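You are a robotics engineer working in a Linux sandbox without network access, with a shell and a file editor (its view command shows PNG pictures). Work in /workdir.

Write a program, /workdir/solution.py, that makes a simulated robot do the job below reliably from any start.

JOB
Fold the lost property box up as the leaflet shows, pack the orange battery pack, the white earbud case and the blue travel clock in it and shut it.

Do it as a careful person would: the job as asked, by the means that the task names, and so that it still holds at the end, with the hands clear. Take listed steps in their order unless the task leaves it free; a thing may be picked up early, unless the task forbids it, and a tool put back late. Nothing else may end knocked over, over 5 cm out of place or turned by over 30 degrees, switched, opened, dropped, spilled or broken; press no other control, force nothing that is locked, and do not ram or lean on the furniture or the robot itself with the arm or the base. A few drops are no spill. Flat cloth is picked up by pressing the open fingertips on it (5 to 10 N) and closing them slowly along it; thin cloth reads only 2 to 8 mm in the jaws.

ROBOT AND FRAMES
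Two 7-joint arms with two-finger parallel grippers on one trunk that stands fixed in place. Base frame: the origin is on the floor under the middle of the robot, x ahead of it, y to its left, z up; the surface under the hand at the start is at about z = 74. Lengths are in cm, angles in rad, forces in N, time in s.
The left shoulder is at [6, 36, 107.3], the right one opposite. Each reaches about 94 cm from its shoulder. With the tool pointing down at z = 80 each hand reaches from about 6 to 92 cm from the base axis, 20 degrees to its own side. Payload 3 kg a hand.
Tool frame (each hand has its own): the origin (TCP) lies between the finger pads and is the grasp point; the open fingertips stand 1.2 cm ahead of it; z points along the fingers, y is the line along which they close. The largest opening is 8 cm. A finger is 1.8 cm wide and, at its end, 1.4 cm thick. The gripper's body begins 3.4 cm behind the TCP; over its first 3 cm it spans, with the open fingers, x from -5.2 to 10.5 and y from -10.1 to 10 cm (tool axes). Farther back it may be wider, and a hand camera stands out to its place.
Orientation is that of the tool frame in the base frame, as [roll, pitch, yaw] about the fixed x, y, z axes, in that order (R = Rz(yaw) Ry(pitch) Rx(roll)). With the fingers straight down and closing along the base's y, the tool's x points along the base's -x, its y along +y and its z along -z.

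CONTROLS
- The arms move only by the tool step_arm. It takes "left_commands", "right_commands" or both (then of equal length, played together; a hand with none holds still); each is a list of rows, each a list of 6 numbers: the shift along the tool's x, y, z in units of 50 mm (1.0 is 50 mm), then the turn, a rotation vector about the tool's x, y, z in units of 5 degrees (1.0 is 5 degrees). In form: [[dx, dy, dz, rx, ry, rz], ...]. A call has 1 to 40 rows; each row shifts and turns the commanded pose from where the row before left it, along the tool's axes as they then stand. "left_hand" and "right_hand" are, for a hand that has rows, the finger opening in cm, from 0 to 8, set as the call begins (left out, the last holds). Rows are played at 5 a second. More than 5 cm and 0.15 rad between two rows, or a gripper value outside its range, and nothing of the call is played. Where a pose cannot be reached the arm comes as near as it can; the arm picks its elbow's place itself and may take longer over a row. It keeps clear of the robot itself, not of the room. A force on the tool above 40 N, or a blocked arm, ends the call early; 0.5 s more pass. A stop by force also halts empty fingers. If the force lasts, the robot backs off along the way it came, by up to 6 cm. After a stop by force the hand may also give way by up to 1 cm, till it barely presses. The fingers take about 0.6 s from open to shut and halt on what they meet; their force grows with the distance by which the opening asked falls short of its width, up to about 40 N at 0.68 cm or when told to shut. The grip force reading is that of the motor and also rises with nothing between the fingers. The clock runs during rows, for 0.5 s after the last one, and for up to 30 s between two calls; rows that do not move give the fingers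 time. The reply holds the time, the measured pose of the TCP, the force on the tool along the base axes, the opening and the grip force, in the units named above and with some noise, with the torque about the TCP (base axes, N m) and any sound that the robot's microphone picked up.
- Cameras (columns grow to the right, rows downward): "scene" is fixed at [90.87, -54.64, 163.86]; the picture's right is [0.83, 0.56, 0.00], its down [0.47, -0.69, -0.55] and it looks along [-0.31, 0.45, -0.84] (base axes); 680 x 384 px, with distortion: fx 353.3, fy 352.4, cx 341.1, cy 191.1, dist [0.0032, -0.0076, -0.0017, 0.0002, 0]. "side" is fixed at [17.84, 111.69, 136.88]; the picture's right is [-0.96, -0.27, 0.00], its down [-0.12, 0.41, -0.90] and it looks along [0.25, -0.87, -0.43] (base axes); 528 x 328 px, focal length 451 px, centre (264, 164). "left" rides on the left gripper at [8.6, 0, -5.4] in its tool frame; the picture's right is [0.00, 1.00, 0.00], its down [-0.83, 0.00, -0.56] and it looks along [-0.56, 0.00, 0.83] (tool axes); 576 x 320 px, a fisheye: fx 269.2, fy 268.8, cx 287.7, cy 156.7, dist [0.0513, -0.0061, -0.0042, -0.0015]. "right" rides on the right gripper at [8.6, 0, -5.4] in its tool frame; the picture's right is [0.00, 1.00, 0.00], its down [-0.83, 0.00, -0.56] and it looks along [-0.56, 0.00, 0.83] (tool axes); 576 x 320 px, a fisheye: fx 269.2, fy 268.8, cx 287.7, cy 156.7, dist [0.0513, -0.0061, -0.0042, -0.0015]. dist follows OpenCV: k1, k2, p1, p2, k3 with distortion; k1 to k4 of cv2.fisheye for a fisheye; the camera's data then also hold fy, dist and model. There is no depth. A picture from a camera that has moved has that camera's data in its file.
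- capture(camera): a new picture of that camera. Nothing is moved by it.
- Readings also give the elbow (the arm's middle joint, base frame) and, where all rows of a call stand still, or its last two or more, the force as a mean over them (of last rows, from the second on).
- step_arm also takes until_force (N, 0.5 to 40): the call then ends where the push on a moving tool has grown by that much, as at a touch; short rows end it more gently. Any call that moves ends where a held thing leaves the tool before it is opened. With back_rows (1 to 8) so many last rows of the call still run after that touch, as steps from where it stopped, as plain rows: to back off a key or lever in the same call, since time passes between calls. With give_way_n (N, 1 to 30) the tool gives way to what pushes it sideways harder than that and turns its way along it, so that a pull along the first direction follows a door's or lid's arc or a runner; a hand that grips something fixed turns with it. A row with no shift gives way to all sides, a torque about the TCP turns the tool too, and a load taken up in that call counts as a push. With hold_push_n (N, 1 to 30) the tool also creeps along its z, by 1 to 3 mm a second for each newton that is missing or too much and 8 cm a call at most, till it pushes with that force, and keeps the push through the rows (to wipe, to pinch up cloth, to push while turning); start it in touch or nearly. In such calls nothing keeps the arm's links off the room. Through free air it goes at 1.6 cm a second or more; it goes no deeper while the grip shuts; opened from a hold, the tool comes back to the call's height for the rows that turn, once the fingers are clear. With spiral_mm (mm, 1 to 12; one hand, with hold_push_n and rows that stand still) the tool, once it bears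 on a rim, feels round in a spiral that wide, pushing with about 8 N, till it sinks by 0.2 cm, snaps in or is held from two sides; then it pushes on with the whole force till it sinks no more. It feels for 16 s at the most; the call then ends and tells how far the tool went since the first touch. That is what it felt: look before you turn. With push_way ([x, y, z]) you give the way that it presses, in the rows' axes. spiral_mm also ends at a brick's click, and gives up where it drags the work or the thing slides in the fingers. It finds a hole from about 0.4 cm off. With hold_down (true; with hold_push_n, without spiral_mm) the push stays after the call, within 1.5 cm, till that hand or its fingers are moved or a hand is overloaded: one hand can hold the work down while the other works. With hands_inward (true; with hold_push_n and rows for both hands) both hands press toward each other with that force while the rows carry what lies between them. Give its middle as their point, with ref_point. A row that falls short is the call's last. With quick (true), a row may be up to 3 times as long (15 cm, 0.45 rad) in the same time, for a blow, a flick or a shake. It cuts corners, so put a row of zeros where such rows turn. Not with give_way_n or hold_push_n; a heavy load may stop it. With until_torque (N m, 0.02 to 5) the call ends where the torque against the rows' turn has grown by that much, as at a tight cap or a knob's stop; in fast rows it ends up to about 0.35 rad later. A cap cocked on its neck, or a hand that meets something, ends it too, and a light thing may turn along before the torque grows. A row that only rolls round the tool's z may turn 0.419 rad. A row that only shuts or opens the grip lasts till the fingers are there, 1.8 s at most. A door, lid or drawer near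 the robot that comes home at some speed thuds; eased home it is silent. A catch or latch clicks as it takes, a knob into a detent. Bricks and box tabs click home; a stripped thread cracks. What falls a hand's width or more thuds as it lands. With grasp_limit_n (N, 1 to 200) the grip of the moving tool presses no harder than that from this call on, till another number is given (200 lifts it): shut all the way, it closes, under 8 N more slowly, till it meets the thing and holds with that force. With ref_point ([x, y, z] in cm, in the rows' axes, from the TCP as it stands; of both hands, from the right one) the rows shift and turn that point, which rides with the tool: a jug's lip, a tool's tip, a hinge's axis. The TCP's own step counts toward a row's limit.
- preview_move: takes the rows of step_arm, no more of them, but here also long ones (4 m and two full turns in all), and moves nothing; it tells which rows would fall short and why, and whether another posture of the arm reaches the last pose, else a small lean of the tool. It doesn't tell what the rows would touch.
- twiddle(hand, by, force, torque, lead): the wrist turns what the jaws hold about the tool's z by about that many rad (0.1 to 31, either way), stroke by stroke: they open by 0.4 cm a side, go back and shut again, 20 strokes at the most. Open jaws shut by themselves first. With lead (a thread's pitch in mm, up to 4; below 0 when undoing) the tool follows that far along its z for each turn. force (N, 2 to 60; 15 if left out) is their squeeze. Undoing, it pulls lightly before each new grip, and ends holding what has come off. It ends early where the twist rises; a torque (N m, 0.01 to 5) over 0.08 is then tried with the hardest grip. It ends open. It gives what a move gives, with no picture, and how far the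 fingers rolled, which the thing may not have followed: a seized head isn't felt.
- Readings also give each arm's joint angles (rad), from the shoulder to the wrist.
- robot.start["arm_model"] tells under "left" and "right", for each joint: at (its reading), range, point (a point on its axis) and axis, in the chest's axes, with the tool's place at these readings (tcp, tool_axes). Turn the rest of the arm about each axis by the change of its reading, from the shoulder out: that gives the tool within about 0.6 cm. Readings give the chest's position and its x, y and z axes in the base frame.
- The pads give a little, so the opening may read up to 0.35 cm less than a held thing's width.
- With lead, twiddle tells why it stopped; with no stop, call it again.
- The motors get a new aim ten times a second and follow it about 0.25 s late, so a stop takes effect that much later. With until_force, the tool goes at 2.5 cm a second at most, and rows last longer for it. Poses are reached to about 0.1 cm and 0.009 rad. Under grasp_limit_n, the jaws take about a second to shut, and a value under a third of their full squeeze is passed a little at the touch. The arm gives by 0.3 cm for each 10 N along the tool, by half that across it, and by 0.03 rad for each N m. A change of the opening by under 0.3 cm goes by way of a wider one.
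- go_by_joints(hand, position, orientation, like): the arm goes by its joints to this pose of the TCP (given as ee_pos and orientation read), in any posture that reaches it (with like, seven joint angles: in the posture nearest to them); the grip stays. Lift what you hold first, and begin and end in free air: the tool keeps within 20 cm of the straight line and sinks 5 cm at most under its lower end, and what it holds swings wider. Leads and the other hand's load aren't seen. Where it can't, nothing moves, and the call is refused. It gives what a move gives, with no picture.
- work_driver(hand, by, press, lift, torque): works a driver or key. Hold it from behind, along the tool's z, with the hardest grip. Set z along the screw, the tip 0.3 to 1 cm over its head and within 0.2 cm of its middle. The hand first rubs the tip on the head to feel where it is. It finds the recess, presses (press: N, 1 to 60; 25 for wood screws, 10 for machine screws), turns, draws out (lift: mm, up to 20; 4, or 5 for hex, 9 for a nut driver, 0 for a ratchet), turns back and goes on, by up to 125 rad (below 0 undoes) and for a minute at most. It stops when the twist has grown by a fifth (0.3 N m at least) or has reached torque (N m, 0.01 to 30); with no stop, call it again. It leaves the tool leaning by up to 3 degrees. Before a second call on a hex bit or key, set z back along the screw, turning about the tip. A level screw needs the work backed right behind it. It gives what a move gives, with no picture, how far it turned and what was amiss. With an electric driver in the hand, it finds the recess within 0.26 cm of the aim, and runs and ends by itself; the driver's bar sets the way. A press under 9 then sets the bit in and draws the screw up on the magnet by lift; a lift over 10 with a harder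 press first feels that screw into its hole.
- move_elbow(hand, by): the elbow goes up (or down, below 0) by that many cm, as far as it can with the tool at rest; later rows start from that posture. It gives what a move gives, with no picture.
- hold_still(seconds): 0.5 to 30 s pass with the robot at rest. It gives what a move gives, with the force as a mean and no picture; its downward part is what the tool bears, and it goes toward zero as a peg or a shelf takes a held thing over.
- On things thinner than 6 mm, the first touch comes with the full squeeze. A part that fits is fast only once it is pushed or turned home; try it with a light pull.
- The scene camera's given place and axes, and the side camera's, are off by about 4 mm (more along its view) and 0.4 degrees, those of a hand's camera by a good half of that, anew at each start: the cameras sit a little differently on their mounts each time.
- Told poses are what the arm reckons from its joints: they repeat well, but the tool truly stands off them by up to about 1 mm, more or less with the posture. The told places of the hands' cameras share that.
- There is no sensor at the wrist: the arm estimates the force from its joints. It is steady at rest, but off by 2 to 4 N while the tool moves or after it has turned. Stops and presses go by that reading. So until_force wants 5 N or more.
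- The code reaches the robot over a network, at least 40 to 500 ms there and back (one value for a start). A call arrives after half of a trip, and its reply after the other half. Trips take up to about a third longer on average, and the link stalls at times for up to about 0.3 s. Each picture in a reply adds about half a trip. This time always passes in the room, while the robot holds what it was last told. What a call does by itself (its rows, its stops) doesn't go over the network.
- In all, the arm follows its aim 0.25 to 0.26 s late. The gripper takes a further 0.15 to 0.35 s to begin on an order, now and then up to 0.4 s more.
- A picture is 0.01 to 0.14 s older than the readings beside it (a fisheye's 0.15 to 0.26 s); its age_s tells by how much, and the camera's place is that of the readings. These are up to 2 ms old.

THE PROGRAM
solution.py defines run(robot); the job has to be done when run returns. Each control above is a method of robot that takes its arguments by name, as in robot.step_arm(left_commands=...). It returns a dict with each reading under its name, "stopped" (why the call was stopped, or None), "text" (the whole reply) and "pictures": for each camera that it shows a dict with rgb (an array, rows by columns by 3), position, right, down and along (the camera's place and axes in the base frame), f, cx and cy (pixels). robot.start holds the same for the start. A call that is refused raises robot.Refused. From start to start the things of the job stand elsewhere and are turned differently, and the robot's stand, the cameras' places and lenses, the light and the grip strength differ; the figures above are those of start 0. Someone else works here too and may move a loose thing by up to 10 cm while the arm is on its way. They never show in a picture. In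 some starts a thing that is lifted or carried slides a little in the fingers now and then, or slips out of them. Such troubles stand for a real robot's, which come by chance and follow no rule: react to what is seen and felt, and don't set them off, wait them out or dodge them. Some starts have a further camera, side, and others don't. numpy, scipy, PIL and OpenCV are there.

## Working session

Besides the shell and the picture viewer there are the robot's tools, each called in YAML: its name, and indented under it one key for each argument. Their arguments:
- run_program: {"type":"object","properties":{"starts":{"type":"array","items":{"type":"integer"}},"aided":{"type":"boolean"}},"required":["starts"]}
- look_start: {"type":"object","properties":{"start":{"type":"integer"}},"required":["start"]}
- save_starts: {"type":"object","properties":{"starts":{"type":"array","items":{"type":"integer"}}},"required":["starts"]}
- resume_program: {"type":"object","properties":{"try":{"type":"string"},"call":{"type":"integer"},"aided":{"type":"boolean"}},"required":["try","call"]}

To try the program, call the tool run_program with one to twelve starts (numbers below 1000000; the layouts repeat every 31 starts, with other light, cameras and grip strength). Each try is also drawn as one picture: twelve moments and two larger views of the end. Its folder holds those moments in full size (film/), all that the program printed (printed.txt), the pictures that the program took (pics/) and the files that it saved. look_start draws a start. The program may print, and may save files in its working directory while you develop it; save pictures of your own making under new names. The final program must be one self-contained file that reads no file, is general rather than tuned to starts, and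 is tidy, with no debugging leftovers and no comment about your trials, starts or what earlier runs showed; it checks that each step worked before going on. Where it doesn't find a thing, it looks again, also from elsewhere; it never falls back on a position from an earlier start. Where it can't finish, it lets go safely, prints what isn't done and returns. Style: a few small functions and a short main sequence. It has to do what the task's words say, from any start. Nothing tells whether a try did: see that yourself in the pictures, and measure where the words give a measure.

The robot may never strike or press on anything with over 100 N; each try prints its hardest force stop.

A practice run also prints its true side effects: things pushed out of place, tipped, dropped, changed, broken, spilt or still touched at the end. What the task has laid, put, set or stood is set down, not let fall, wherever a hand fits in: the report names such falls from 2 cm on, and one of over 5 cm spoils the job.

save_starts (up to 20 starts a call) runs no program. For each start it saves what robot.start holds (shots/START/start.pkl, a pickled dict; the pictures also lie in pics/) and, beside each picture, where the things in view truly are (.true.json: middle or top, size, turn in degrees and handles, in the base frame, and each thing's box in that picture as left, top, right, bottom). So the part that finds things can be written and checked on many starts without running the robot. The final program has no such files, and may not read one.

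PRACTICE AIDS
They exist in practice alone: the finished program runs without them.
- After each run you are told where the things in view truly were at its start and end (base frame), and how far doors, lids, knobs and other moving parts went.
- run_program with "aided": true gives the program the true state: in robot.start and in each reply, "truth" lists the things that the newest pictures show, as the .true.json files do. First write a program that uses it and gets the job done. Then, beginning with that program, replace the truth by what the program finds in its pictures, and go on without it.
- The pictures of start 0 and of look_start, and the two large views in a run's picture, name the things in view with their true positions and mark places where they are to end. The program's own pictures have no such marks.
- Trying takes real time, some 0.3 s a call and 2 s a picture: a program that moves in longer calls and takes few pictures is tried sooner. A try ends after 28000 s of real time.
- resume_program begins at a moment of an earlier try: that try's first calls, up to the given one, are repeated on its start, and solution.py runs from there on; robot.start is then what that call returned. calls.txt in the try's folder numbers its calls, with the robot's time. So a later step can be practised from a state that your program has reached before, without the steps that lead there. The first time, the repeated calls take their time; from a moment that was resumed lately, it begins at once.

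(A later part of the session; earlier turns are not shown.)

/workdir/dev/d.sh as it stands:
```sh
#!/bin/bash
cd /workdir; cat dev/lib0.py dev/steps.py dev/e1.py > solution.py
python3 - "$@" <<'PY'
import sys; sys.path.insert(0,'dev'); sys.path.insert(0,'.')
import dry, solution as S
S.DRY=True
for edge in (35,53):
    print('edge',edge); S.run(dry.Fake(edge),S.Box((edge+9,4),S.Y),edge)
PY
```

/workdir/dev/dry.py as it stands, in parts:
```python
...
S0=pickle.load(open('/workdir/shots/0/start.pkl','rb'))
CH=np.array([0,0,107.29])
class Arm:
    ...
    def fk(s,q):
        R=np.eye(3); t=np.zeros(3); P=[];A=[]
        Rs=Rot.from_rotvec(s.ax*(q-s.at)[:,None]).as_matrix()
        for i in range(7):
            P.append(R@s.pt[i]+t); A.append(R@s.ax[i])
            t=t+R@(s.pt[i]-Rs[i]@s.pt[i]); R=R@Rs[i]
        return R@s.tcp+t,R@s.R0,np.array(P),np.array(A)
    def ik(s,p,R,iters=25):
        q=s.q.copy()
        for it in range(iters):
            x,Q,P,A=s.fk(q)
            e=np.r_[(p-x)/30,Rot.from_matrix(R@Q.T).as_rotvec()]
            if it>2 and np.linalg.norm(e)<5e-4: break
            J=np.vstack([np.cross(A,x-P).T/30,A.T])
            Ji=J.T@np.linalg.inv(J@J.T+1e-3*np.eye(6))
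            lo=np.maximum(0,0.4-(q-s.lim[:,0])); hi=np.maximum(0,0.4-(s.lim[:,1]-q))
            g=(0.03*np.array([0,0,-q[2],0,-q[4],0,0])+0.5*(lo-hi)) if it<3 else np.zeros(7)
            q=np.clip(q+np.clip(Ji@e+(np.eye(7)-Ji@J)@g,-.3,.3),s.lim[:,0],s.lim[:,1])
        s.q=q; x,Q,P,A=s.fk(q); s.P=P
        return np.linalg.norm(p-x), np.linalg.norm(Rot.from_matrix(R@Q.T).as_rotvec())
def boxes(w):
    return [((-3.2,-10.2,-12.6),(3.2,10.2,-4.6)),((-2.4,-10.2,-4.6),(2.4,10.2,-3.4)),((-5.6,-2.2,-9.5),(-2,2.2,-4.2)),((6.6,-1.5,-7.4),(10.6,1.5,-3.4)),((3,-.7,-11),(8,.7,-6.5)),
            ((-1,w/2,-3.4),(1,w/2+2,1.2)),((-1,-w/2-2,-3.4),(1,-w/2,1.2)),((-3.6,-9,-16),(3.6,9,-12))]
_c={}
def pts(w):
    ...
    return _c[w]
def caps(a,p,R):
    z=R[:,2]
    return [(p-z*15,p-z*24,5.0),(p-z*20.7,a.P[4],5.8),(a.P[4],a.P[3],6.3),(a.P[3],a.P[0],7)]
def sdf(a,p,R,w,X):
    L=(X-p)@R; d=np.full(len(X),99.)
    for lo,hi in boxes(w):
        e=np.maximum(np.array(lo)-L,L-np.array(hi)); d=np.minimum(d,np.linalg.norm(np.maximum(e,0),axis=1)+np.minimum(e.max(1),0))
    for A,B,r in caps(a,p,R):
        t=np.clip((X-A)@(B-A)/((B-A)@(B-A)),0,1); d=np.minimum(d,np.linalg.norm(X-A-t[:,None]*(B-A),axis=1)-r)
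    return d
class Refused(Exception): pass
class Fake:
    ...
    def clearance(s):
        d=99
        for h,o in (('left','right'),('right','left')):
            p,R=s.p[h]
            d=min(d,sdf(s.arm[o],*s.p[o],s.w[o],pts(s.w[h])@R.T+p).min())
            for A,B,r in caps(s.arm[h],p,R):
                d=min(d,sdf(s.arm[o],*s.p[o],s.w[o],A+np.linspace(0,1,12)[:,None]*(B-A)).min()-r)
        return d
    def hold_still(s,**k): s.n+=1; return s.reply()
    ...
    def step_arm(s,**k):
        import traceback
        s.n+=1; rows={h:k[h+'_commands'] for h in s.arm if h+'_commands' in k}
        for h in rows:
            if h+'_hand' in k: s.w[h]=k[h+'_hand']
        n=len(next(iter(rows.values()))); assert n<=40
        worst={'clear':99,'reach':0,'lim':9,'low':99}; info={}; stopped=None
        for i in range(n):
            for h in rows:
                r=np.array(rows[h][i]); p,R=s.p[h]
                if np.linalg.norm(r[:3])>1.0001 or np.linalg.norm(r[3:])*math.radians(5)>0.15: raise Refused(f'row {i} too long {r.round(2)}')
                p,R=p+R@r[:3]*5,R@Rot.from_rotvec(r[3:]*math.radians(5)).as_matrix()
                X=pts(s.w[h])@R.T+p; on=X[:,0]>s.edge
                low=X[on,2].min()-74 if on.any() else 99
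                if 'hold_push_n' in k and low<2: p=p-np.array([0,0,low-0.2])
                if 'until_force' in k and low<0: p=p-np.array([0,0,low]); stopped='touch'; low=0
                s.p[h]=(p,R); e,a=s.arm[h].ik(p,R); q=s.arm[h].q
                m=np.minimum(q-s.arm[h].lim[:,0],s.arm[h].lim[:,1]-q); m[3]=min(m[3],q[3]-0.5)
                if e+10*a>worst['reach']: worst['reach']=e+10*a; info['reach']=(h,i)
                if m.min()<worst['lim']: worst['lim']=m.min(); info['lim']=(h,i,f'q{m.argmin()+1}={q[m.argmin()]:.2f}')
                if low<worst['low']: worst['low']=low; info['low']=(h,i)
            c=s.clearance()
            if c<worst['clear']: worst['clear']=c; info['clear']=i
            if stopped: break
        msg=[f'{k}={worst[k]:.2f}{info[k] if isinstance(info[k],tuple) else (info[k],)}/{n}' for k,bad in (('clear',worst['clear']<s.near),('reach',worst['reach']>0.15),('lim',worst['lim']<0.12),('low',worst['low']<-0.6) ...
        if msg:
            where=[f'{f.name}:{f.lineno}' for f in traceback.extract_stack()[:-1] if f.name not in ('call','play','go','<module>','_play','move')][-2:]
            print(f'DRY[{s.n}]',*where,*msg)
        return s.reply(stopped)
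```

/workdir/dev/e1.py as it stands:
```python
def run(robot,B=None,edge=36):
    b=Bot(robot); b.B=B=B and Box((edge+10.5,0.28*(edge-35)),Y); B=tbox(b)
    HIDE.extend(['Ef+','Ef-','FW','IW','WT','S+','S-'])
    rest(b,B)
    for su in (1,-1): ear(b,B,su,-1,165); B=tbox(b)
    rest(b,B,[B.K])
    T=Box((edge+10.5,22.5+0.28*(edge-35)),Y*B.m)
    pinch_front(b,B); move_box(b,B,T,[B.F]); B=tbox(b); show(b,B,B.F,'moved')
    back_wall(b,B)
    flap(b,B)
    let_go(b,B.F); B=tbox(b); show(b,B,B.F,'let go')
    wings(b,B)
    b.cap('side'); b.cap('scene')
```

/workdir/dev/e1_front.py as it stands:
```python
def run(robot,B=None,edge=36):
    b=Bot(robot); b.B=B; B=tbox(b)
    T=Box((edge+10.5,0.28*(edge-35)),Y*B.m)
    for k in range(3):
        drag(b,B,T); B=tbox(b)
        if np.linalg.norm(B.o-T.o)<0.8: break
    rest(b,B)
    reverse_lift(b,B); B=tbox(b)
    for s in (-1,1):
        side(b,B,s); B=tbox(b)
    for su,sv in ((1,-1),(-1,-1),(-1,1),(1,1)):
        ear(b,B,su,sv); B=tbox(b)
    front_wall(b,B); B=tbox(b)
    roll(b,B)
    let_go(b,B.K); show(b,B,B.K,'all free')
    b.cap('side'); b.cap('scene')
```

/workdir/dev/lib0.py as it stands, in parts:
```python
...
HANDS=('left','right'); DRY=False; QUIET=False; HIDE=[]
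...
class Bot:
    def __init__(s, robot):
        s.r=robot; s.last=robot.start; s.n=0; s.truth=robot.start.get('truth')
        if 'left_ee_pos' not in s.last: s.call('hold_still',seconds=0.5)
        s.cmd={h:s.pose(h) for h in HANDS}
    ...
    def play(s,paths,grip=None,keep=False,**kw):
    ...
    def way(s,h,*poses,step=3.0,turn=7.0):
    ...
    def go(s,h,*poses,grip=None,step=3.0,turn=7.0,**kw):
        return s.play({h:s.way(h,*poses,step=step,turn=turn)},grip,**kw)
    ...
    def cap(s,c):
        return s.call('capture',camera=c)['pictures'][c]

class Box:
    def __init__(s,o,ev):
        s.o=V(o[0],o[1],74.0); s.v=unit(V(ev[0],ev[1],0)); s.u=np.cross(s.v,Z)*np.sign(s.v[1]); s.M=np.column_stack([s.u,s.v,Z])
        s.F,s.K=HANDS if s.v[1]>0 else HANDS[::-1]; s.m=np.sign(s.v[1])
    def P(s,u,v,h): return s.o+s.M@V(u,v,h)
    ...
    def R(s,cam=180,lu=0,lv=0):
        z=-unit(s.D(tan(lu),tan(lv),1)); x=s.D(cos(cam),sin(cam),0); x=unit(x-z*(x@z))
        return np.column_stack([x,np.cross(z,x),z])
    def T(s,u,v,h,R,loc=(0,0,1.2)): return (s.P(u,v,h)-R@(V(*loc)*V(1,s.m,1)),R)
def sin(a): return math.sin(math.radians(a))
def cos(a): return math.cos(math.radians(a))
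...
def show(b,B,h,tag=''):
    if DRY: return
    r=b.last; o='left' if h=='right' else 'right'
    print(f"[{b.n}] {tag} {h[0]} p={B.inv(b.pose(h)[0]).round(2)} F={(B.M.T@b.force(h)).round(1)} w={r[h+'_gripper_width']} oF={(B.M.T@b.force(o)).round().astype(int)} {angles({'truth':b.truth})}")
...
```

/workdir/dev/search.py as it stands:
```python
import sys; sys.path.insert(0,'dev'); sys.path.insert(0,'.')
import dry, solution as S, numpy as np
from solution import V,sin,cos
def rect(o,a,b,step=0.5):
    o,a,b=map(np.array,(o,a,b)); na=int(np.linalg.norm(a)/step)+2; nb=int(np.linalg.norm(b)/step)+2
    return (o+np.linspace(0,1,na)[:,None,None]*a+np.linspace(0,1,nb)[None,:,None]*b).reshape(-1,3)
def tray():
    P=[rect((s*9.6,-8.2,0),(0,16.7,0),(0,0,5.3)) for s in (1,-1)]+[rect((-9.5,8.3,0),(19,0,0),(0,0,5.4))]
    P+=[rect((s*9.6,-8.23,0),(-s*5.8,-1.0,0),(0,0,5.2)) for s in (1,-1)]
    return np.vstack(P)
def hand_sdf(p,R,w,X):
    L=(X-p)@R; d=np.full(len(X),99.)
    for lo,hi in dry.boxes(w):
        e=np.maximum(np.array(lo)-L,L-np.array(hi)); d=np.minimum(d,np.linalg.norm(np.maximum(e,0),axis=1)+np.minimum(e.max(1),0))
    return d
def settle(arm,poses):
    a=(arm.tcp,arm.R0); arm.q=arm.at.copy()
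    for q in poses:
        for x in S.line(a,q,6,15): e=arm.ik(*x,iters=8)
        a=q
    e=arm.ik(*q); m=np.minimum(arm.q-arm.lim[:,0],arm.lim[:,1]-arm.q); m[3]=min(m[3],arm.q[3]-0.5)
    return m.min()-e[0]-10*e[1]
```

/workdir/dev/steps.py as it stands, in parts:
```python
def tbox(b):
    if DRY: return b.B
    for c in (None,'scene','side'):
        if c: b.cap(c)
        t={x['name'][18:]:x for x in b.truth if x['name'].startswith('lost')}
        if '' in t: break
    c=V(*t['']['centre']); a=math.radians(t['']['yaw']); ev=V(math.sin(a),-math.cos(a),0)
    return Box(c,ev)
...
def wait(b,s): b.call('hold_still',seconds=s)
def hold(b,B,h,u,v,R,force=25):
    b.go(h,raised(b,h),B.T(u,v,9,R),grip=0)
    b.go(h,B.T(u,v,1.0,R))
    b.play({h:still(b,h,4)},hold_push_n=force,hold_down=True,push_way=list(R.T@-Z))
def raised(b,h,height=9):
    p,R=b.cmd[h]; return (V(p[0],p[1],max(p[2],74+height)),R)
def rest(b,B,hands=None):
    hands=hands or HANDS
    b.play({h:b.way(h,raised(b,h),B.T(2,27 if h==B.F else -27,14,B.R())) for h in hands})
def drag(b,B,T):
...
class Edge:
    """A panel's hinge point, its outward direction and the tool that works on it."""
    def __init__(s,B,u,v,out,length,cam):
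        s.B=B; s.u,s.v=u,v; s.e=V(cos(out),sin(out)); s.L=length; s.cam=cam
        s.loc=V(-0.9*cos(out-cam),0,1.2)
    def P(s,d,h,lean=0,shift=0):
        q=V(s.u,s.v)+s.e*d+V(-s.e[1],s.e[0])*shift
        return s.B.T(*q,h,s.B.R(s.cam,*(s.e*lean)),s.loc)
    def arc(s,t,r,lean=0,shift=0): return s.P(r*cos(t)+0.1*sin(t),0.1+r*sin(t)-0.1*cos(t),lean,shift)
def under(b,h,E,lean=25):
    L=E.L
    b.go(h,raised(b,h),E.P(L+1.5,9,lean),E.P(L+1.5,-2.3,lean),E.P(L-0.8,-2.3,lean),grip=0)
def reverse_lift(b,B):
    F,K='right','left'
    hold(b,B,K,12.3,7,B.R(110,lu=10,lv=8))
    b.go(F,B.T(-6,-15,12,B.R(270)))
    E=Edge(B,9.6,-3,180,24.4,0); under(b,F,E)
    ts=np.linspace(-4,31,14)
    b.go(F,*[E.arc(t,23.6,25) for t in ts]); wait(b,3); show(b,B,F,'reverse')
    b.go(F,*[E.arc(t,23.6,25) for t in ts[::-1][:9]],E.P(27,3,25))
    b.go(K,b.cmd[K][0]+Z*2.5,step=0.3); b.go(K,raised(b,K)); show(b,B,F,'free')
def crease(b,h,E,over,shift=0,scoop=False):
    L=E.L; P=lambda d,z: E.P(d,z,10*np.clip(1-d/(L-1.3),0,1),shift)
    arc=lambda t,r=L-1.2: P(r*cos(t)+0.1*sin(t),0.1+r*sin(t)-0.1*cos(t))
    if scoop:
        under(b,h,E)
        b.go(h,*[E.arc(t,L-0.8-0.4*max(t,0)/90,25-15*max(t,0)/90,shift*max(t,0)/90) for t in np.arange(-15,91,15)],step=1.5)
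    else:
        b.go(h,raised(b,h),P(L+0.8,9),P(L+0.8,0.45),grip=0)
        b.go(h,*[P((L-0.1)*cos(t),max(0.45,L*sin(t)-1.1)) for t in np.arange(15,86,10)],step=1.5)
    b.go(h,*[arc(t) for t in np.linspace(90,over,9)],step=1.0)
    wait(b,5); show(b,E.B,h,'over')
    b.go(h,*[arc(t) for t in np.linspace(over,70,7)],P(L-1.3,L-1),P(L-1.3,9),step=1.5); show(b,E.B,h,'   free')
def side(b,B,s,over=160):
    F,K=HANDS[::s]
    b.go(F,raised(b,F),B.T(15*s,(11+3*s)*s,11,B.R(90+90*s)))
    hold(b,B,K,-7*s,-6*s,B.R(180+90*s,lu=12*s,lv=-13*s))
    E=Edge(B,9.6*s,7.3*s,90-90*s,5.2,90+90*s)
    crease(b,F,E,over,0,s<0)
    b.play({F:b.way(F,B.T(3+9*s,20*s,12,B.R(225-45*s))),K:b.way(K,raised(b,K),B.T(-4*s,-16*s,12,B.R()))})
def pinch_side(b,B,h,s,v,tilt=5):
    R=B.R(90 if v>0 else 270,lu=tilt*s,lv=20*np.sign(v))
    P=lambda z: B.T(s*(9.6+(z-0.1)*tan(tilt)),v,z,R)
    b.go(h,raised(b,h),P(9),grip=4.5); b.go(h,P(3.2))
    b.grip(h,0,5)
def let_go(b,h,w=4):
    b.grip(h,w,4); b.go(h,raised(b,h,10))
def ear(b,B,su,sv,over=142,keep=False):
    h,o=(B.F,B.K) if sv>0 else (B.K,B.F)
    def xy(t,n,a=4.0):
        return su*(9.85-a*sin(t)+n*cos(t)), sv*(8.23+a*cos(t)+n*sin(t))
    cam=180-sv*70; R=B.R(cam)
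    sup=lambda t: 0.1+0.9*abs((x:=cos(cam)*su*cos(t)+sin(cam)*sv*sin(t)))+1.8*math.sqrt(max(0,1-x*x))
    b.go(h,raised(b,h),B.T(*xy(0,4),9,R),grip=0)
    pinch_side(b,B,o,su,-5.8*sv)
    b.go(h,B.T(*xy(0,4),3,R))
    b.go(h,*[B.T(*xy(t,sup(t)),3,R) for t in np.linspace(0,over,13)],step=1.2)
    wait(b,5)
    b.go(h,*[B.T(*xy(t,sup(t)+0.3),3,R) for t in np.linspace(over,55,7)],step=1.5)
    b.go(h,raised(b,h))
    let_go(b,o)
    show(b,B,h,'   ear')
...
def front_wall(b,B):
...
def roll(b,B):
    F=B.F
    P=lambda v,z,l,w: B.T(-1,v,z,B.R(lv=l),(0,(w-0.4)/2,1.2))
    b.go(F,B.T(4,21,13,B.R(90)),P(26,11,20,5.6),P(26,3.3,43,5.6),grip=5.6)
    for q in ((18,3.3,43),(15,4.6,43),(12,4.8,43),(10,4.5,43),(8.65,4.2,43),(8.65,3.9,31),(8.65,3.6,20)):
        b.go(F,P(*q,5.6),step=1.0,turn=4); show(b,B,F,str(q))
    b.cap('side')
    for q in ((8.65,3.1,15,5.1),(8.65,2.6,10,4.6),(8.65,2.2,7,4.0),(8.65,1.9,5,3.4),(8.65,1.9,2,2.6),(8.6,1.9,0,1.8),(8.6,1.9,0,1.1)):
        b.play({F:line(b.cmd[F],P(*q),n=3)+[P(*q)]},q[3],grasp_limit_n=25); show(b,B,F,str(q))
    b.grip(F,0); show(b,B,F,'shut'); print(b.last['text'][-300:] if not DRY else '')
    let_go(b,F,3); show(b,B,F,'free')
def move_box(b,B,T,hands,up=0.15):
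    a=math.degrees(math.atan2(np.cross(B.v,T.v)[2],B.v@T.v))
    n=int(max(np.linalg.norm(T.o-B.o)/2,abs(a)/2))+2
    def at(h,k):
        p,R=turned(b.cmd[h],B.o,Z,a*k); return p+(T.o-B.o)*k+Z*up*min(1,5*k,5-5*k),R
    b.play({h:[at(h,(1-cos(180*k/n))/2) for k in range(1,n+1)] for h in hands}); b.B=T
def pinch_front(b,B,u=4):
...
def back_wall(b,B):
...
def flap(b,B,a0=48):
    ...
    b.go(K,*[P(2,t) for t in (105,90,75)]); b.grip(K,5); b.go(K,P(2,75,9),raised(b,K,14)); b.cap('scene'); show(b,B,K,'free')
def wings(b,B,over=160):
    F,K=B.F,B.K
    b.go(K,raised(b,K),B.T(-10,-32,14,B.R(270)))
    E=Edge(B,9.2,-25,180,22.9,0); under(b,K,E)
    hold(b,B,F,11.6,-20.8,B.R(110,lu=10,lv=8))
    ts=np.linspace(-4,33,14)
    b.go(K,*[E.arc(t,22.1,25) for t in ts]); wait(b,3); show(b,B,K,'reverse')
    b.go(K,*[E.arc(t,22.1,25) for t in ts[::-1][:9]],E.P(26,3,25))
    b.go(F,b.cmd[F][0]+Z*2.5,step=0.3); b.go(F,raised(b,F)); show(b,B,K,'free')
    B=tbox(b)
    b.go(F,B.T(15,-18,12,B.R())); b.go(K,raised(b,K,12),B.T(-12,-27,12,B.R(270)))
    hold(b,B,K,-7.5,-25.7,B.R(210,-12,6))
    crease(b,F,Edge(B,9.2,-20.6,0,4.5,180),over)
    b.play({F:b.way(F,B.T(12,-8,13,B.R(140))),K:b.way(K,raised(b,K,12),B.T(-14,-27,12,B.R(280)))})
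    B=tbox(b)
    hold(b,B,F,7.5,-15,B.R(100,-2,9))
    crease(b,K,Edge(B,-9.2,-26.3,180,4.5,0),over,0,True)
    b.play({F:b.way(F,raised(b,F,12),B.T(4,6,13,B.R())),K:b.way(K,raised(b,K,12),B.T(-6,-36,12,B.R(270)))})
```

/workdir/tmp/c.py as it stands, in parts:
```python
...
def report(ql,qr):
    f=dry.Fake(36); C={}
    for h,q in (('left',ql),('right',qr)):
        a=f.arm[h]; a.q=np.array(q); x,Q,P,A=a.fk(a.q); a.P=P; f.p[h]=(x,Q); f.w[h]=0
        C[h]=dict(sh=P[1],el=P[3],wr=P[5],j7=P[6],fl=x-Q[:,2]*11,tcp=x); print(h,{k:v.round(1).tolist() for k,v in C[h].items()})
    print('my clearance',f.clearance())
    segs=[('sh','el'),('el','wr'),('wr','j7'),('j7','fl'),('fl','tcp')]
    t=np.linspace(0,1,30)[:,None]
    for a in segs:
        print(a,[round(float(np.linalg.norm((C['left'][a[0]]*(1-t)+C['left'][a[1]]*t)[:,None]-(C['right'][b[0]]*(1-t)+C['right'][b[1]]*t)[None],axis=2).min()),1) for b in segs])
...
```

resume_program:
  try: "runs/023_start0"
  call: 171

```text
start 0: the program ran to its end; ended at 436 s after 6 calls; force stops 1, the hardest at 48 N; side effects: parcel lid is still touched; picture: runs/025_start0/film.png
truly, at the start (base frame, cm): lost property box middle [49.7, 7.9, 74.1], turned -168.0 degrees; orange battery pack middle [46.3, -35.9, 75.0], turned 118.0 degrees; lost property box inside top [49.7, 7.7, 74.2], turned -168.0 degrees; white earbud case middle [62.0, -49.9, 75.1], turned -145.0 degrees; blue travel clock middle [64.1, 34.8, 74.9], turned 67.0 degrees; lost property box front wall middle [47.4, 18.7, 74.1], turned to -0.0 degrees (shut 90.0, open 0.0); lost property box wall top middle [46.8, 21.5, 74.1], turned to -0.0 degrees (shut 90.0, open 0.0); lost property box inner wall middle [46.2,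 24.2, 74.1], turned to -0.0 degrees (shut 90.0, open 0.0); lost property box left front ear middle [59.3, 21.3, 74.1], turned to -0.0 degrees (shut 90.0, open 0.0); lost property box right front ear middle [35.5, 16.2, 74.1], turned to -0.0 degrees (shut 90.0, open 0.0); lost property box left side middle [61.6, 10.4, 74.1], turned to 0.0 degrees (shut 90.0, open 0.0); lost property box right side middle [37.8, 5.3, 74.1], turned to 0.0 degrees (shut 90.0, open 0.0); lost property box lid flap middle [56.4, -23.5, 74.1], turned to 0.0 degrees (shut 90.0, open 0.0); lost property box back wall middle [52.0, -3.0, 74.1], turned to -0.0 degrees (shut 90.0, open 0.0); lost property box left back ear middle [63.9, -0.3, 74.1], turned to 0.0 degrees (shut 90.0, open 0.0); lost property box right back ear middle [40.1, -5.5, 74.1], turned to 0.0 degrees (shut 90.0, open 0.0)
truly, at the end (base frame, cm): lost property box middle [46.5, 24.3, 74.1], turned -178.0 degrees; orange battery pack middle [46.0, -39.1, 75.0], turned 124.0 degrees; lost property box inside top [46.5, 24.2, 74.2], turned -178.0 degrees; white earbud case middle [62.0, -49.9, 75.1], turned -145.0 degrees; blue travel clock middle [64.1, 34.8, 74.9], turned 67.0 degrees; lost property box left back ear middle [53.7, 15.8, 76.7], turned to 79.4 degrees (shut 90.0, open 0.0); lost property box left lid wing middle [56.4, 2.5, 76.1], turned to 90.3 degrees (shut 90.0, open 0.0); lost property box back wall middle [46.8, 13.2, 74.1], turned to -0.1 degrees (shut 90.0, open 0.0); lost property box lid middle [47.2, 2.5, 74.1], turned to 0.3 degrees (shut 90.0, open 0.0); lost property box right lid wing middle [35.9, 1.8, 74.2], turned to 1.4 degrees (shut 90.0, open 0.0); lost property box left side middle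 [56.1, 24.6, 76.7], turned to 89.0 degrees (shut 90.0, open 0.0); lost property box right back ear middle [39.9, 15.3, 76.7], turned to 79.7 degrees (shut 90.0, open 0.0); lost property box lid flap middle [47.5, -5.9, 76.3], turned to 79.8 degrees (shut 90.0, open 0.0); lost property box right side middle [36.8, 24.0, 76.7], turned to 89.0 degrees (shut 90.0, open 0.0); lost property box inner wall middle [46.2, 32.2, 76.8], turned to 94.2 degrees (shut 90.0, open 0.0); lost property box front wall middle [46.2, 32.8, 76.8], turned to 89.5 degrees (shut 90.0, open 0.0)
truly, parts that move: lost property box front wall turns from 90 (shut) to 0 (open) degrees: -0 at the start, -0 to 90.5 on the way, 89.5 at the end; lost property box wall top turns from 90 (shut) to 0 (open) degrees: -0 at the start, -0 to 85 on the way, 85 at the end; lost property box inner wall turns from 90 (shut) to 0 (open) degrees: -0 at the start, -0 to 97 on the way, 94.2 at the end; lost property box left front ear turns from 90 (shut) to 0 (open) degrees: -0 at the start, -0 to 90.1 on the way, 89.6 at the end; lost property box right front ear turns from 90 (shut) to 0 (open) degrees: -0 at the start, -0 to 90.1 on the way, 89.6 at the end; lost property box left side turns from 90 (shut) to 0 (open) degrees: 0 at the start, 0 to 90.1 on the way, 89 at the end; lost property box right side turns from 90 (shut) to 0 (open) degrees: 0 at the start, 0 to 89.1 on the way, 89 at the end; lost property box lid flap turns from 90 (shut) to 0 (open) degrees: 0 at the start, -8 to 137 on the way, 79.8 at the end
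[0.492, 0.59, 0.028, 2.22, 0.412, 0.237, -1.244] [-0.454, 0.232, 1.257, 2.625, -0.501, 0.492, -0.529] [27.4, 24.29, 129.01] [18.21, -33.2, 137.5] [33.01, -3.02, 86.41]
(0, 0, -3) right hand would fall short: row 1 (row 1: the arm would meet the other arm; short by 2.6 cm and 0.0 rad; no clear posture reaches the last pose from here; it does with the tool turned by [0.052, -0.2
(0, 0, 3) every row is in reach
(3, 0, 0) right hand would fall short: row 1 (row 1: the arm would meet the other arm; short by 3.0 cm and 0.0 rad; no clear posture reaches the last pose from here; it does with the tool turned by [0.052, -0.2
(-3, 0, 0) every row is in reach
(0, 3, 0) right hand would fall short: row 1 (row 1: the arm would meet the other arm; short by 3.0 cm and 0.0 rad; no clear posture reaches the last pose from here; it does with the tool turned by [0.105, -0.5
(0, -3, 0) every row is in reach
```

```bash
cd /workdir; echo 'report([0.492, 0.59, 0.028, 2.22, 0.412, 0.237, -1.244],[-0.454, 0.232, 1.257, 2.625, -0.501, 0.492, -0.529])' >> tmp/c.py; sed -i 's/print(h,{k/print(h,Q.round(2).tolist(),{k/' tmp/c.py; python3 tmp/c.py | tail -8
```

```text
left [[-0.2, 0.98, 0.04], [0.97, 0.21, -0.15], [-0.16, 0.01, -0.99]] {'sh': [6.0, 36.0, 107.3], 'el': [27.4, 24.3, 129.0], 'wr': [44.8, 13.8, 95.3], 'j7': [54.0, 11.2, 85.3], 'fl': [54.0, 11.3, 86.3], 'tcp': [54.5, 9.7, 75.4]}
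right [[0.2, -0.98, 0.01], [-0.98, -0.2, -0.0], [0.0, -0.01, -1.0]] {'sh': [6.0, -36.0, 107.3], 'el': [18.2, -33.2, 137.5], 'wr': [30.1, -11.4, 107.1], 'j7': [33.0, -3.1, 96.4], 'fl': [33.0, -3.1, 97.4], 'tcp': [33.1, -3.1, 86.4]}
my clearance 5.5253696308031355
('sh', 'el') [58.8, 41.9, 41.6, 41.5, 41.5]
('el', 'wr') [58.6, 29.8, 20.5, 20.5, 20.5]
('wr', 'j7') [63.8, 31.4, 20.6, 20.6, 20.6]
('j7', 'fl') [70.6, 39.0, 27.3, 27.3, 25.3]
('fl', 'tcp') [70.6, 39.0, 27.3, 27.3, 25.3]
```

View /workdir/runs/025_start0/film/11_436s.png

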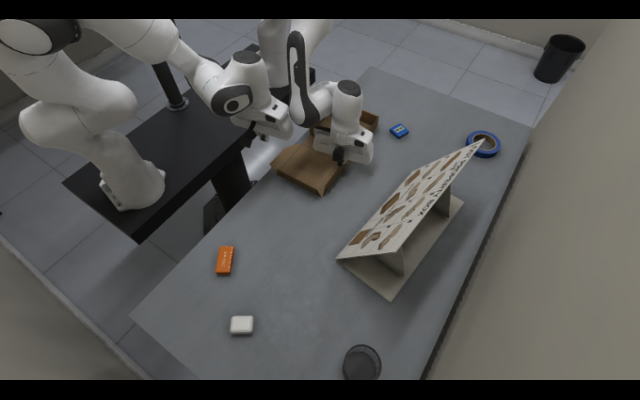

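```bash
cd /workdir
python3 - <<'E'
s=open('dev/dry.py').read()
s=s.replace("s.q=q; x,Q,P,A=s.fk(q); s.P=P","s.q=q; x,Q,P,A=s.fk(q); s.P=P; s.A=A")
s=s.replace("0.03*np.array([0,0,-q[2],0,-q[4],0,0])","NULL*np.array([0,0,-q[2],0,-q[4],0,0])")
s=s.replace("CH=np.array","NULL=0.003\nCH=np.array")
a=s.index("def caps("); b=s.index("def sdf(")
s=s[:a]+'''def caps(a,p,R):
    z=R[:,2]; P,A=a.P,a.A; side=-A[5]*np.sign(a.ax[5][1]); f=A[4]*np.sign(A[4]@(P[4]-P[3])); w=P[4]
    return [(p-z*13,p-z*25,4.8),(p-z*21,w,4.8),(w-side*1,w+side*8.3,4.8),(w+side*8.5,w-f*17+side*5,3.6),(w-f*17,w-f*27,5.8),(w-f*27,P[3],6),(P[3]-A[3]*5,P[3]+A[3]*5,6),(P[3],P[2],6),(P[2],P[0],6.5),
            (p-z*13.5-R[:,1]*6,p-z*13.5+R[:,1]*6,2.8)]
def links(arms,poses):
    t=np.linspace(0,1,9)[:,None]; S=[]
    for h in ('left','right'):
        c=caps(arms[h],*poses[h]); S.append((np.vstack([A*(1-t)+B*t for A,B,r in c]),np.repeat([r for A,B,r in c],9)))
    D=np.linalg.norm(S[0][0][:,None]-S[1][0][None],axis=2)-S[0][1][:,None]-S[1][1][None]
    i,j=np.unravel_index(D.argmin(),D.shape); return D.min(),(int(i//9),int(j//9))
'''+s[b:]
s=s.replace("""            for A,B,r in caps(s.arm[h],p,R):
                d=min(d,sdf(s.arm[o],*s.p[o],s.w[o],A+np.linspace(0,1,12)[:,None]*(B-A)).min()-r)
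""","")
s=s.replace("worst={'clear':99,","worst={'links':99,'clear':99,")
s=s.replace("""            c=s.clearance()
""","""            c,pair=links(s.arm,s.p)
            if c<worst['links']: worst['links']=c; info['links']=(i,pair)
            c=s.clearance()
""")
s=s.replace("(('clear',worst['clear']<s.near),","(('links',worst['links']<LINK),('clear',worst['clear']<s.near),")
s=s.replace("NULL=0.003","NULL=0.003; LINK=7")
open('dev/dry.py','w').write(s)
s=open('tmp/c.py').read()
s=s.replace("a.P=P;","a.P=P; a.A=A;").replace("print('my clearance',f.clearance())","print('my clearance',f.clearance(),dry.links(f.arm,f.p)); return")
open('tmp/c.py','w').write(s)
E
python3 tmp/c.py | grep clear; cp dev/e1.py dev/e1_lid.py; cp dev/e1_front.py dev/e1.py; bash dev/d.sh
```

```text
my clearance 2.546323154424586 (np.float64(0.044678035212228906), (2, 0))
my clearance -0.9947771374931289 (np.float64(1.9913840400948608), (2, 9))
edge 35
DRY[17] side:173 hold:114 links=4.31(5, (2, 9))/6
DRY[18] side:173 hold:115 links=4.18(0, (2, 9))/5
DRY[19] side:173 hold:116 links=5.57(3, (2, 9))/4
DRY[20] crease:162 under:148 links=3.02(13, (2, 2))/14
DRY[21] side:175 crease:163 links=2.84(9, (2, 9))/10 clear=0.85(9,)/10
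DRY[22] side:175 crease:167 links=2.30(4, (2, 9))/9 clear=0.81(1,)/9
DRY[24] side:175 crease:169 links=2.30(2, (2, 9))/15 clear=0.81(4,)/15
DRY[25] run:277 side:176 links=3.80(0, (2, 9))/19
DRY[30] side:175 crease:165 links=5.82(10, (2, 0))/11
DRY[31] side:175 crease:166 links=5.21(2, (2, 1))/8
DRY[32] side:175 crease:167 links=4.19(8, (2, 1))/9
DRY[34] side:175 crease:169 links=4.20(0, (2, 1))/15
DRY[41] run:279 ear:193 links=3.25(13, (2, 0))/14
DRY[43] run:279 ear:195 links=3.36(0, (2, 0))/15
DRY[48] ear:191 pinch_side:180 links=6.58(9, (2, 0))/10
DRY[49] ear:191 pinch_side:180 links=5.67(1, (2, 0))/4
DRY[50] pinch_side:181 grip:68 links=6.27(0, (2, 9))/5
DRY[51] run:279 ear:192 links=6.96(2, (2, 0))/4
DRY[52] run:279 ear:193 links=6.30(13, (2, 9))/14
DRY[54] run:279 ear:195 links=6.53(0, (2, 9))/9

edge 53
DRY[17] side:173 hold:114 links=3.39(5, (2, 9))/6 clear=1.38(5,)/6
DRY[18] side:173 hold:115 links=3.05(0, (2, 9))/5 clear=0.58(3,)/5
DRY[19] side:173 hold:116 links=4.30(3, (2, 9))/4 clear=0.56(3,)/4
DRY[20] crease:162 under:148 links=4.30(0, (2, 9))/14 clear=0.56(0,)/14
DRY[21] side:175 crease:163 links=1.61(9, (2, 9))/10 clear=-0.38(9,)/10
DRY[22] side:175 crease:167 links=0.92(4, (2, 9))/9 clear=-0.49(1,)/9
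DRY[24] side:175 crease:169 links=0.91(2, (2, 9))/15 clear=-0.49(4,)/15
DRY[25] run:277 side:176 links=2.33(0, (2, 9))/19 clear=0.30(0,)/19
DRY[30] side:175 crease:165 links=5.46(10, (2, 0))/11
DRY[31] side:175 crease:166 links=4.65(3, (2, 0))/8
DRY[32] side:175 crease:167 links=3.53(8, (2, 1))/9
DRY[34] side:175 crease:169 links=3.53(0, (2, 1))/15
DRY[41] run:279 ear:193 links=4.45(13, (2, 0))/14
DRY[43] run:279 ear:195 links=4.56(0, (2, 0))/15
```

```bash
cd /workdir; sed -i 's/LINK=7/LINK=4/; s/,((-3.6,-9,-16),(3.6,9,-12))\]/]/' dev/dry.py; cat > tmp/s1.py <<'E'
import sys; sys.path.insert(0,'dev')
from search import *
rng=np.random.default_rng(0)
def score(s,cam,x):
    hu,hv,hc,hlu,hlv,wv,wlv,wl,y0=x; wh,hh=('right','left') if s>0 else ('left','right'); out=[]
    for edge in (35,53):
        B=S.Box((edge+10.5,y0-0.25*(edge-35)),S.Y); f=dry.Fake(edge)
        obs=np.vstack([tray(),rect((-8.5,-29.9,0),(17,0,0),(0,-1.5,4.3))]+([rect((9.2,-27.8,0),(0,9,0),(0,0,4.6))] if s<0 else []))+[0,23.45,0]
        obs=np.vstack([obs,obs*[1,-1,1]])+B.o
        H=B.T(hu,hv,0.2,B.R(hc,hlu,hlv)); m=settle(f.arm[hh],[B.T(hu,hv,9,B.R((hc+180)/2)),H]); f.p[hh]=H; f.w={'left':0,'right':0}
        out+=[m*10,hand_sdf(*H,0,obs).min()*2+1.5,(dry.pts(0)@H[1].T+H[0])[dry.pts(0)[:,2]<-3,2].min()-73]
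        for t in (-25,90,160):
            R=B.R(cam,(wl if t>0 else 25*(s<0))*s,wlv*(t>0)); Wp=B.T(s*(9.2+3.3*cos(t)+(t<0)*3),wv,0.1+3.3*sin(t),R,(0.9*-s*cos(cam),0,1.2))
            m=settle(f.arm[wh],[B.T(s*5,wv,10,B.R(180 if cam==180 else 90)),Wp]); f.p[wh]=Wp
            out+=[m*10,f.clearance(),dry.links(f.arm,f.p)[0]-1.5,hand_sdf(*Wp,0,obs).min()*2+1.5]
    return min(out),np.round(out,1)
cases=[(1,180,(-7.5,3,150,-12,0,-2.8,0,10,-2)),(-1,180,(5,-3,200,0,0,2.8,0,20,-2)),(-1,0,(5,-3.5,330,0,0,2.8,0,12,-2))]
s,cam,x=cases[int(sys.argv[1])]; x=np.array(x,float); best=score(s,cam,x)
lo=np.array([-8,-4.8,0,-25,-20,-3,-15,8,-8]); hi=np.array([8,4.8,370,25,20,3,15,25,8])
for it in range(260):
    y=np.clip(x+rng.normal(size=9)*np.array([1,1,15,3,3,.7,3,2,1.5])*(rng.random(9)<0.4),lo,hi); c=score(s,cam,y)
    if c[0]>best[0]: x,best=y,c
print(s,cam,x.round(1),*best)
E
(python3 tmp/s1.py 0; python3 tmp/s1.py 2) & python3 tmp/s1.py 1; wait
```

```text
-1 180 [  6.9  -4.1 209.6  -1.6   1.8   3.    8.4  17.    0.5] 1.9875771684217927 [ 9.3  2.   5.4  2.1 12.2 16.3 12.7  3.   5.1  8.1  5.3  2.7  2.1  5.9  2.1  8.   2.   5.4  4.7 12.2 14.1 12.7  6.   5.1  5.6  5.3  6.1  2.1  4.   2.1]
1 180 [ -8.    3.7 148.8 -15.8  -4.8  -3.   -5.6   8.4  -2.5] 2.987349546730478 [ 6.1  3.   3.   9.3  9.9 12.5  7.4 10.2  6.  11.1  6.2  9.3  3.1  8.3  3.   9.5  3.   3.   3.8  9.9  4.9  7.4  7.3  6.   8.3  6.2  7.8  3.1  7.1  3. ]
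-1 0 [  6.2  -3.4 339.6  -0.8  -1.8   3.    9.2  10.1  -1.6] 2.0645192319139105 [ 8.8  2.1  5.4  5.7  9.7 13.6  9.9  5.1  2.9  7.7  5.   5.   2.1  6.1  2.3  7.8  2.1  5.4  8.2  9.7 14.5  9.9  8.5  2.9  4.9  5.   8.7  2.1  3.5  2.3]
```

```bash
cd /workdir; python3 - <<'E'
s=open('dev/steps.py').read()
s=s.replace("""    def __init__(s,B,u,v,out,length,cam):
        s.B=B;""","""    def __init__(s,B,u,v,out,length,cam,lv=0):
        s.lv=lv; s.B=B;""")
s=s.replace("s.B.R(s.cam,*(s.e*lean)),s.loc)","s.B.R(s.cam,*(s.e*lean+(0,s.lv))),s.loc)")
a=s.index("def reverse_lift("); b=s.index("def crease(")
s=s[:a]+'''def plain(B,v=0): return Box(B.P(0,v,0),B.v*B.m)
def reverse_lift(b,W,half,L,wf,wn,top):
    b.play({'left':b.way('left',raised(b,'left'),W.T(-10,wn+10,13,W.R(90))),'right':b.way('right',raised(b,'right'),W.T(10,wf-6,11,W.R(230)))})
    E=Edge(W,half,wn,180,2*half+L,0); under(b,'left',E); r=E.L-0.8
    hold(b,W,'right',half+L/2+0.1,wf,W.R(250,lu=10,lv=-8))
    ts=np.linspace(-4,top,14)
    b.go('left',*[E.arc(t,r,25) for t in ts]); wait(b,3); show(b,W,'left','reverse')
    b.go('left',*[E.arc(t,r,25) for t in ts[::-1][:10]],E.P(E.L+3,2,25))
    b.go('right',b.cmd['right'][0]+Z*2.5,step=0.3)
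    b.play({h:b.way(h,raised(b,h)) for h in HANDS}); show(b,W,'left','free')
'''+s[b:]
a=s.index("def side("); b=s.index("def pinch_side(")
s=s[:a]+'''def fold_side(b,B,s,over=160):
    W=plain(B); K,F=HANDS[::s]
    b.play({F:b.way(F,raised(b,F),W.T(15*s,-11*s,11,W.R(90+90*s))),K:b.way(K,raised(b,K),W.T(-7*s,12*s,11,W.R(180-90*s)))})
    hold(b,W,K,-7*s,6*s,W.R(180-90*s,lu=12*s,lv=13*s))
    crease(b,F,Edge(W,9.6*s,-7.3*s,90-90*s,5.2,90+90*s,-3*s),over,0,s<0)
    b.play({F:b.way(F,W.T(3+9*s,-20*s,12,W.R(135+45*s))),K:b.way(K,raised(b,K),W.T(-4*s,16*s,12,W.R()))})
'''+s[b:]
s=s.replace("R=B.R(90 if v>0 else 270,lu=tilt*s,lv=20*np.sign(v))","R=B.R(90 if v>0 else 270,lu=tilt*s,lv=22*np.sign(v))")
s=s.replace("cam=180-sv*70; R=B.R(cam)","cam=180-sv*70; R=B.R(cam,lv=10*sv)")
s=s.replace("return su*(9.85-a*sin(t)+n*cos(t)), sv*(8.23+a*cos(t)+n*sin(t))","return su*(9.85-a*sin(t)+n*cos(t)), sv*(8.23-0.2+a*cos(t)+n*sin(t))")
s=s[:s.index("def wings(")]+'''def wings(b,B,over=160):
    reverse_lift(b,plain(B,-23.45),9.2,4.5,-2,2,39)
    W=plain(tbox(b),-23.45)
    b.play({'right':b.way('right',W.T(15,-8,12,W.R())),'left':b.way('left',raised(b,'left',12),W.T(-12,8,12,W.R(100)))})
    hold(b,W,'left',-8,3.7,W.R(150,-15,-4))
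    crease(b,'right',Edge(W,9.2,-2.8,0,4.5,180,-5),over)
    b.play({'right':b.way('right',W.T(12,-10,13,W.R(260))),'left':b.way('left',raised(b,'left',12),W.T(-15,8,12,W.R(60)))})
    W=plain(tbox(b),-23.45)
    hold(b,W,'right',6.2,-3.4,W.R(340,0,-1.5))
    crease(b,'left',Edge(W,-9.2,2.8,180,4.5,0,9),over,0,True)
    b.play({'right':b.way('right',raised(b,'right',12),W.T(6,-18,14,W.R(240))),'left':b.way('left',raised(b,'left',12),W.T(-4,18,14,W.R(90)))})
'''
open('dev/steps.py','w').write(s)
E
cat > dev/e1.py <<'E'
def run(robot,B=None,edge=36):
    b=Bot(robot); b.B=B; B=tbox(b)
    y0=-1-0.25*(edge-35)
    T=Box((edge+10.5,y0),Y*B.m)
    for k in range(3):
        drag(b,B,T); B=tbox(b)
        if np.linalg.norm(B.o-T.o)<0.8: break
    rest(b,B)
    reverse_lift(b,plain(B),9.6,5.2,-7,3,35); B=tbox(b)
    for s in (-1,1):
        fold_side(b,B,s); B=tbox(b)
    for su,sv in ((1,-1),(-1,-1),(-1,1),(1,1)):
        ear(b,B,su,sv,147 if sv>0 else 163); B=tbox(b)
    front_wall(b,B); B=tbox(b)
    roll(b,B)
    let_go(b,B.K); show(b,B,B.K,'all free')
    HIDE.extend(['Ef+','Ef-','FW','IW','WT','S+','S-'])
    rest(b,B,[B.K]); B=tbox(b)
    T=Box((edge+10.5,y0+23.45*B.m),Y*B.m)
    pinch_front(b,B); move_box(b,B,T,[B.F]); B=tbox(b); show(b,B,B.F,'moved')
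    back_wall(b,B)
    flap(b,B)
    let_go(b,B.F); B=tbox(b); show(b,B,B.F,'let go')
    wings(b,B)
    b.cap('side'); b.cap('scene')
E
cat > dev/d.sh <<'E'
#!/bin/bash
cd /workdir; cat dev/lib0.py dev/steps.py dev/e1.py > solution.py
one(){ python3 - $1 <<'PY'
import sys; sys.path.insert(0,'dev'); sys.path.insert(0,'.')
import dry, solution as S
S.DRY=True; m=int(sys.argv[1])
for edge in (35,53):
    print('edge',edge,'m',m); S.run(dry.Fake(edge),S.Box((edge+9,4),S.Y*m),edge)
PY
}
one 1 > tmp/d1.txt 2>&1 & one -1 > tmp/d2.txt 2>&1; wait; cat tmp/d1.txt tmp/d2.txt
E
sed -i "s/b.go(F,P(\*q,5.6),step=1.0,turn=4); show(b,B,F,str(q))/b.go(F,P(*q,5.6),step=1.0,turn=4)/; s/q\[3\],grasp_limit_n=25); show(b,B,F,str(q))/q[3],grasp_limit_n=25)/; s/print(b.last\['text'\]\[-300:\] if not DRY else '')/pass/" dev/steps.py
time bash dev/d.sh
```

```text
edge 35 m 1
edge 53 m 1
edge 35 m -1
DRY[47] run:273 ear:190 lim=0.11('left', 10, 'q4=2.92')/11
DRY[62] run:273 ear:192 lim=0.12('right', 0, 'q4=2.92')/4
DRY[109] roll:224 let_go:183 links=3.49(4, (2, 9))/5
DRY[110] let_go:183 grip:68 links=3.48(3, (2, 9))/4
edge 53 m -1
DRY[109] roll:224 let_go:183 links=3.41(4, (2, 9))/5
DRY[110] let_go:183 grip:68 links=3.40(3, (2, 9))/4
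real	0m16.303s
user	0m31.228s
sys	0m0.170s
```

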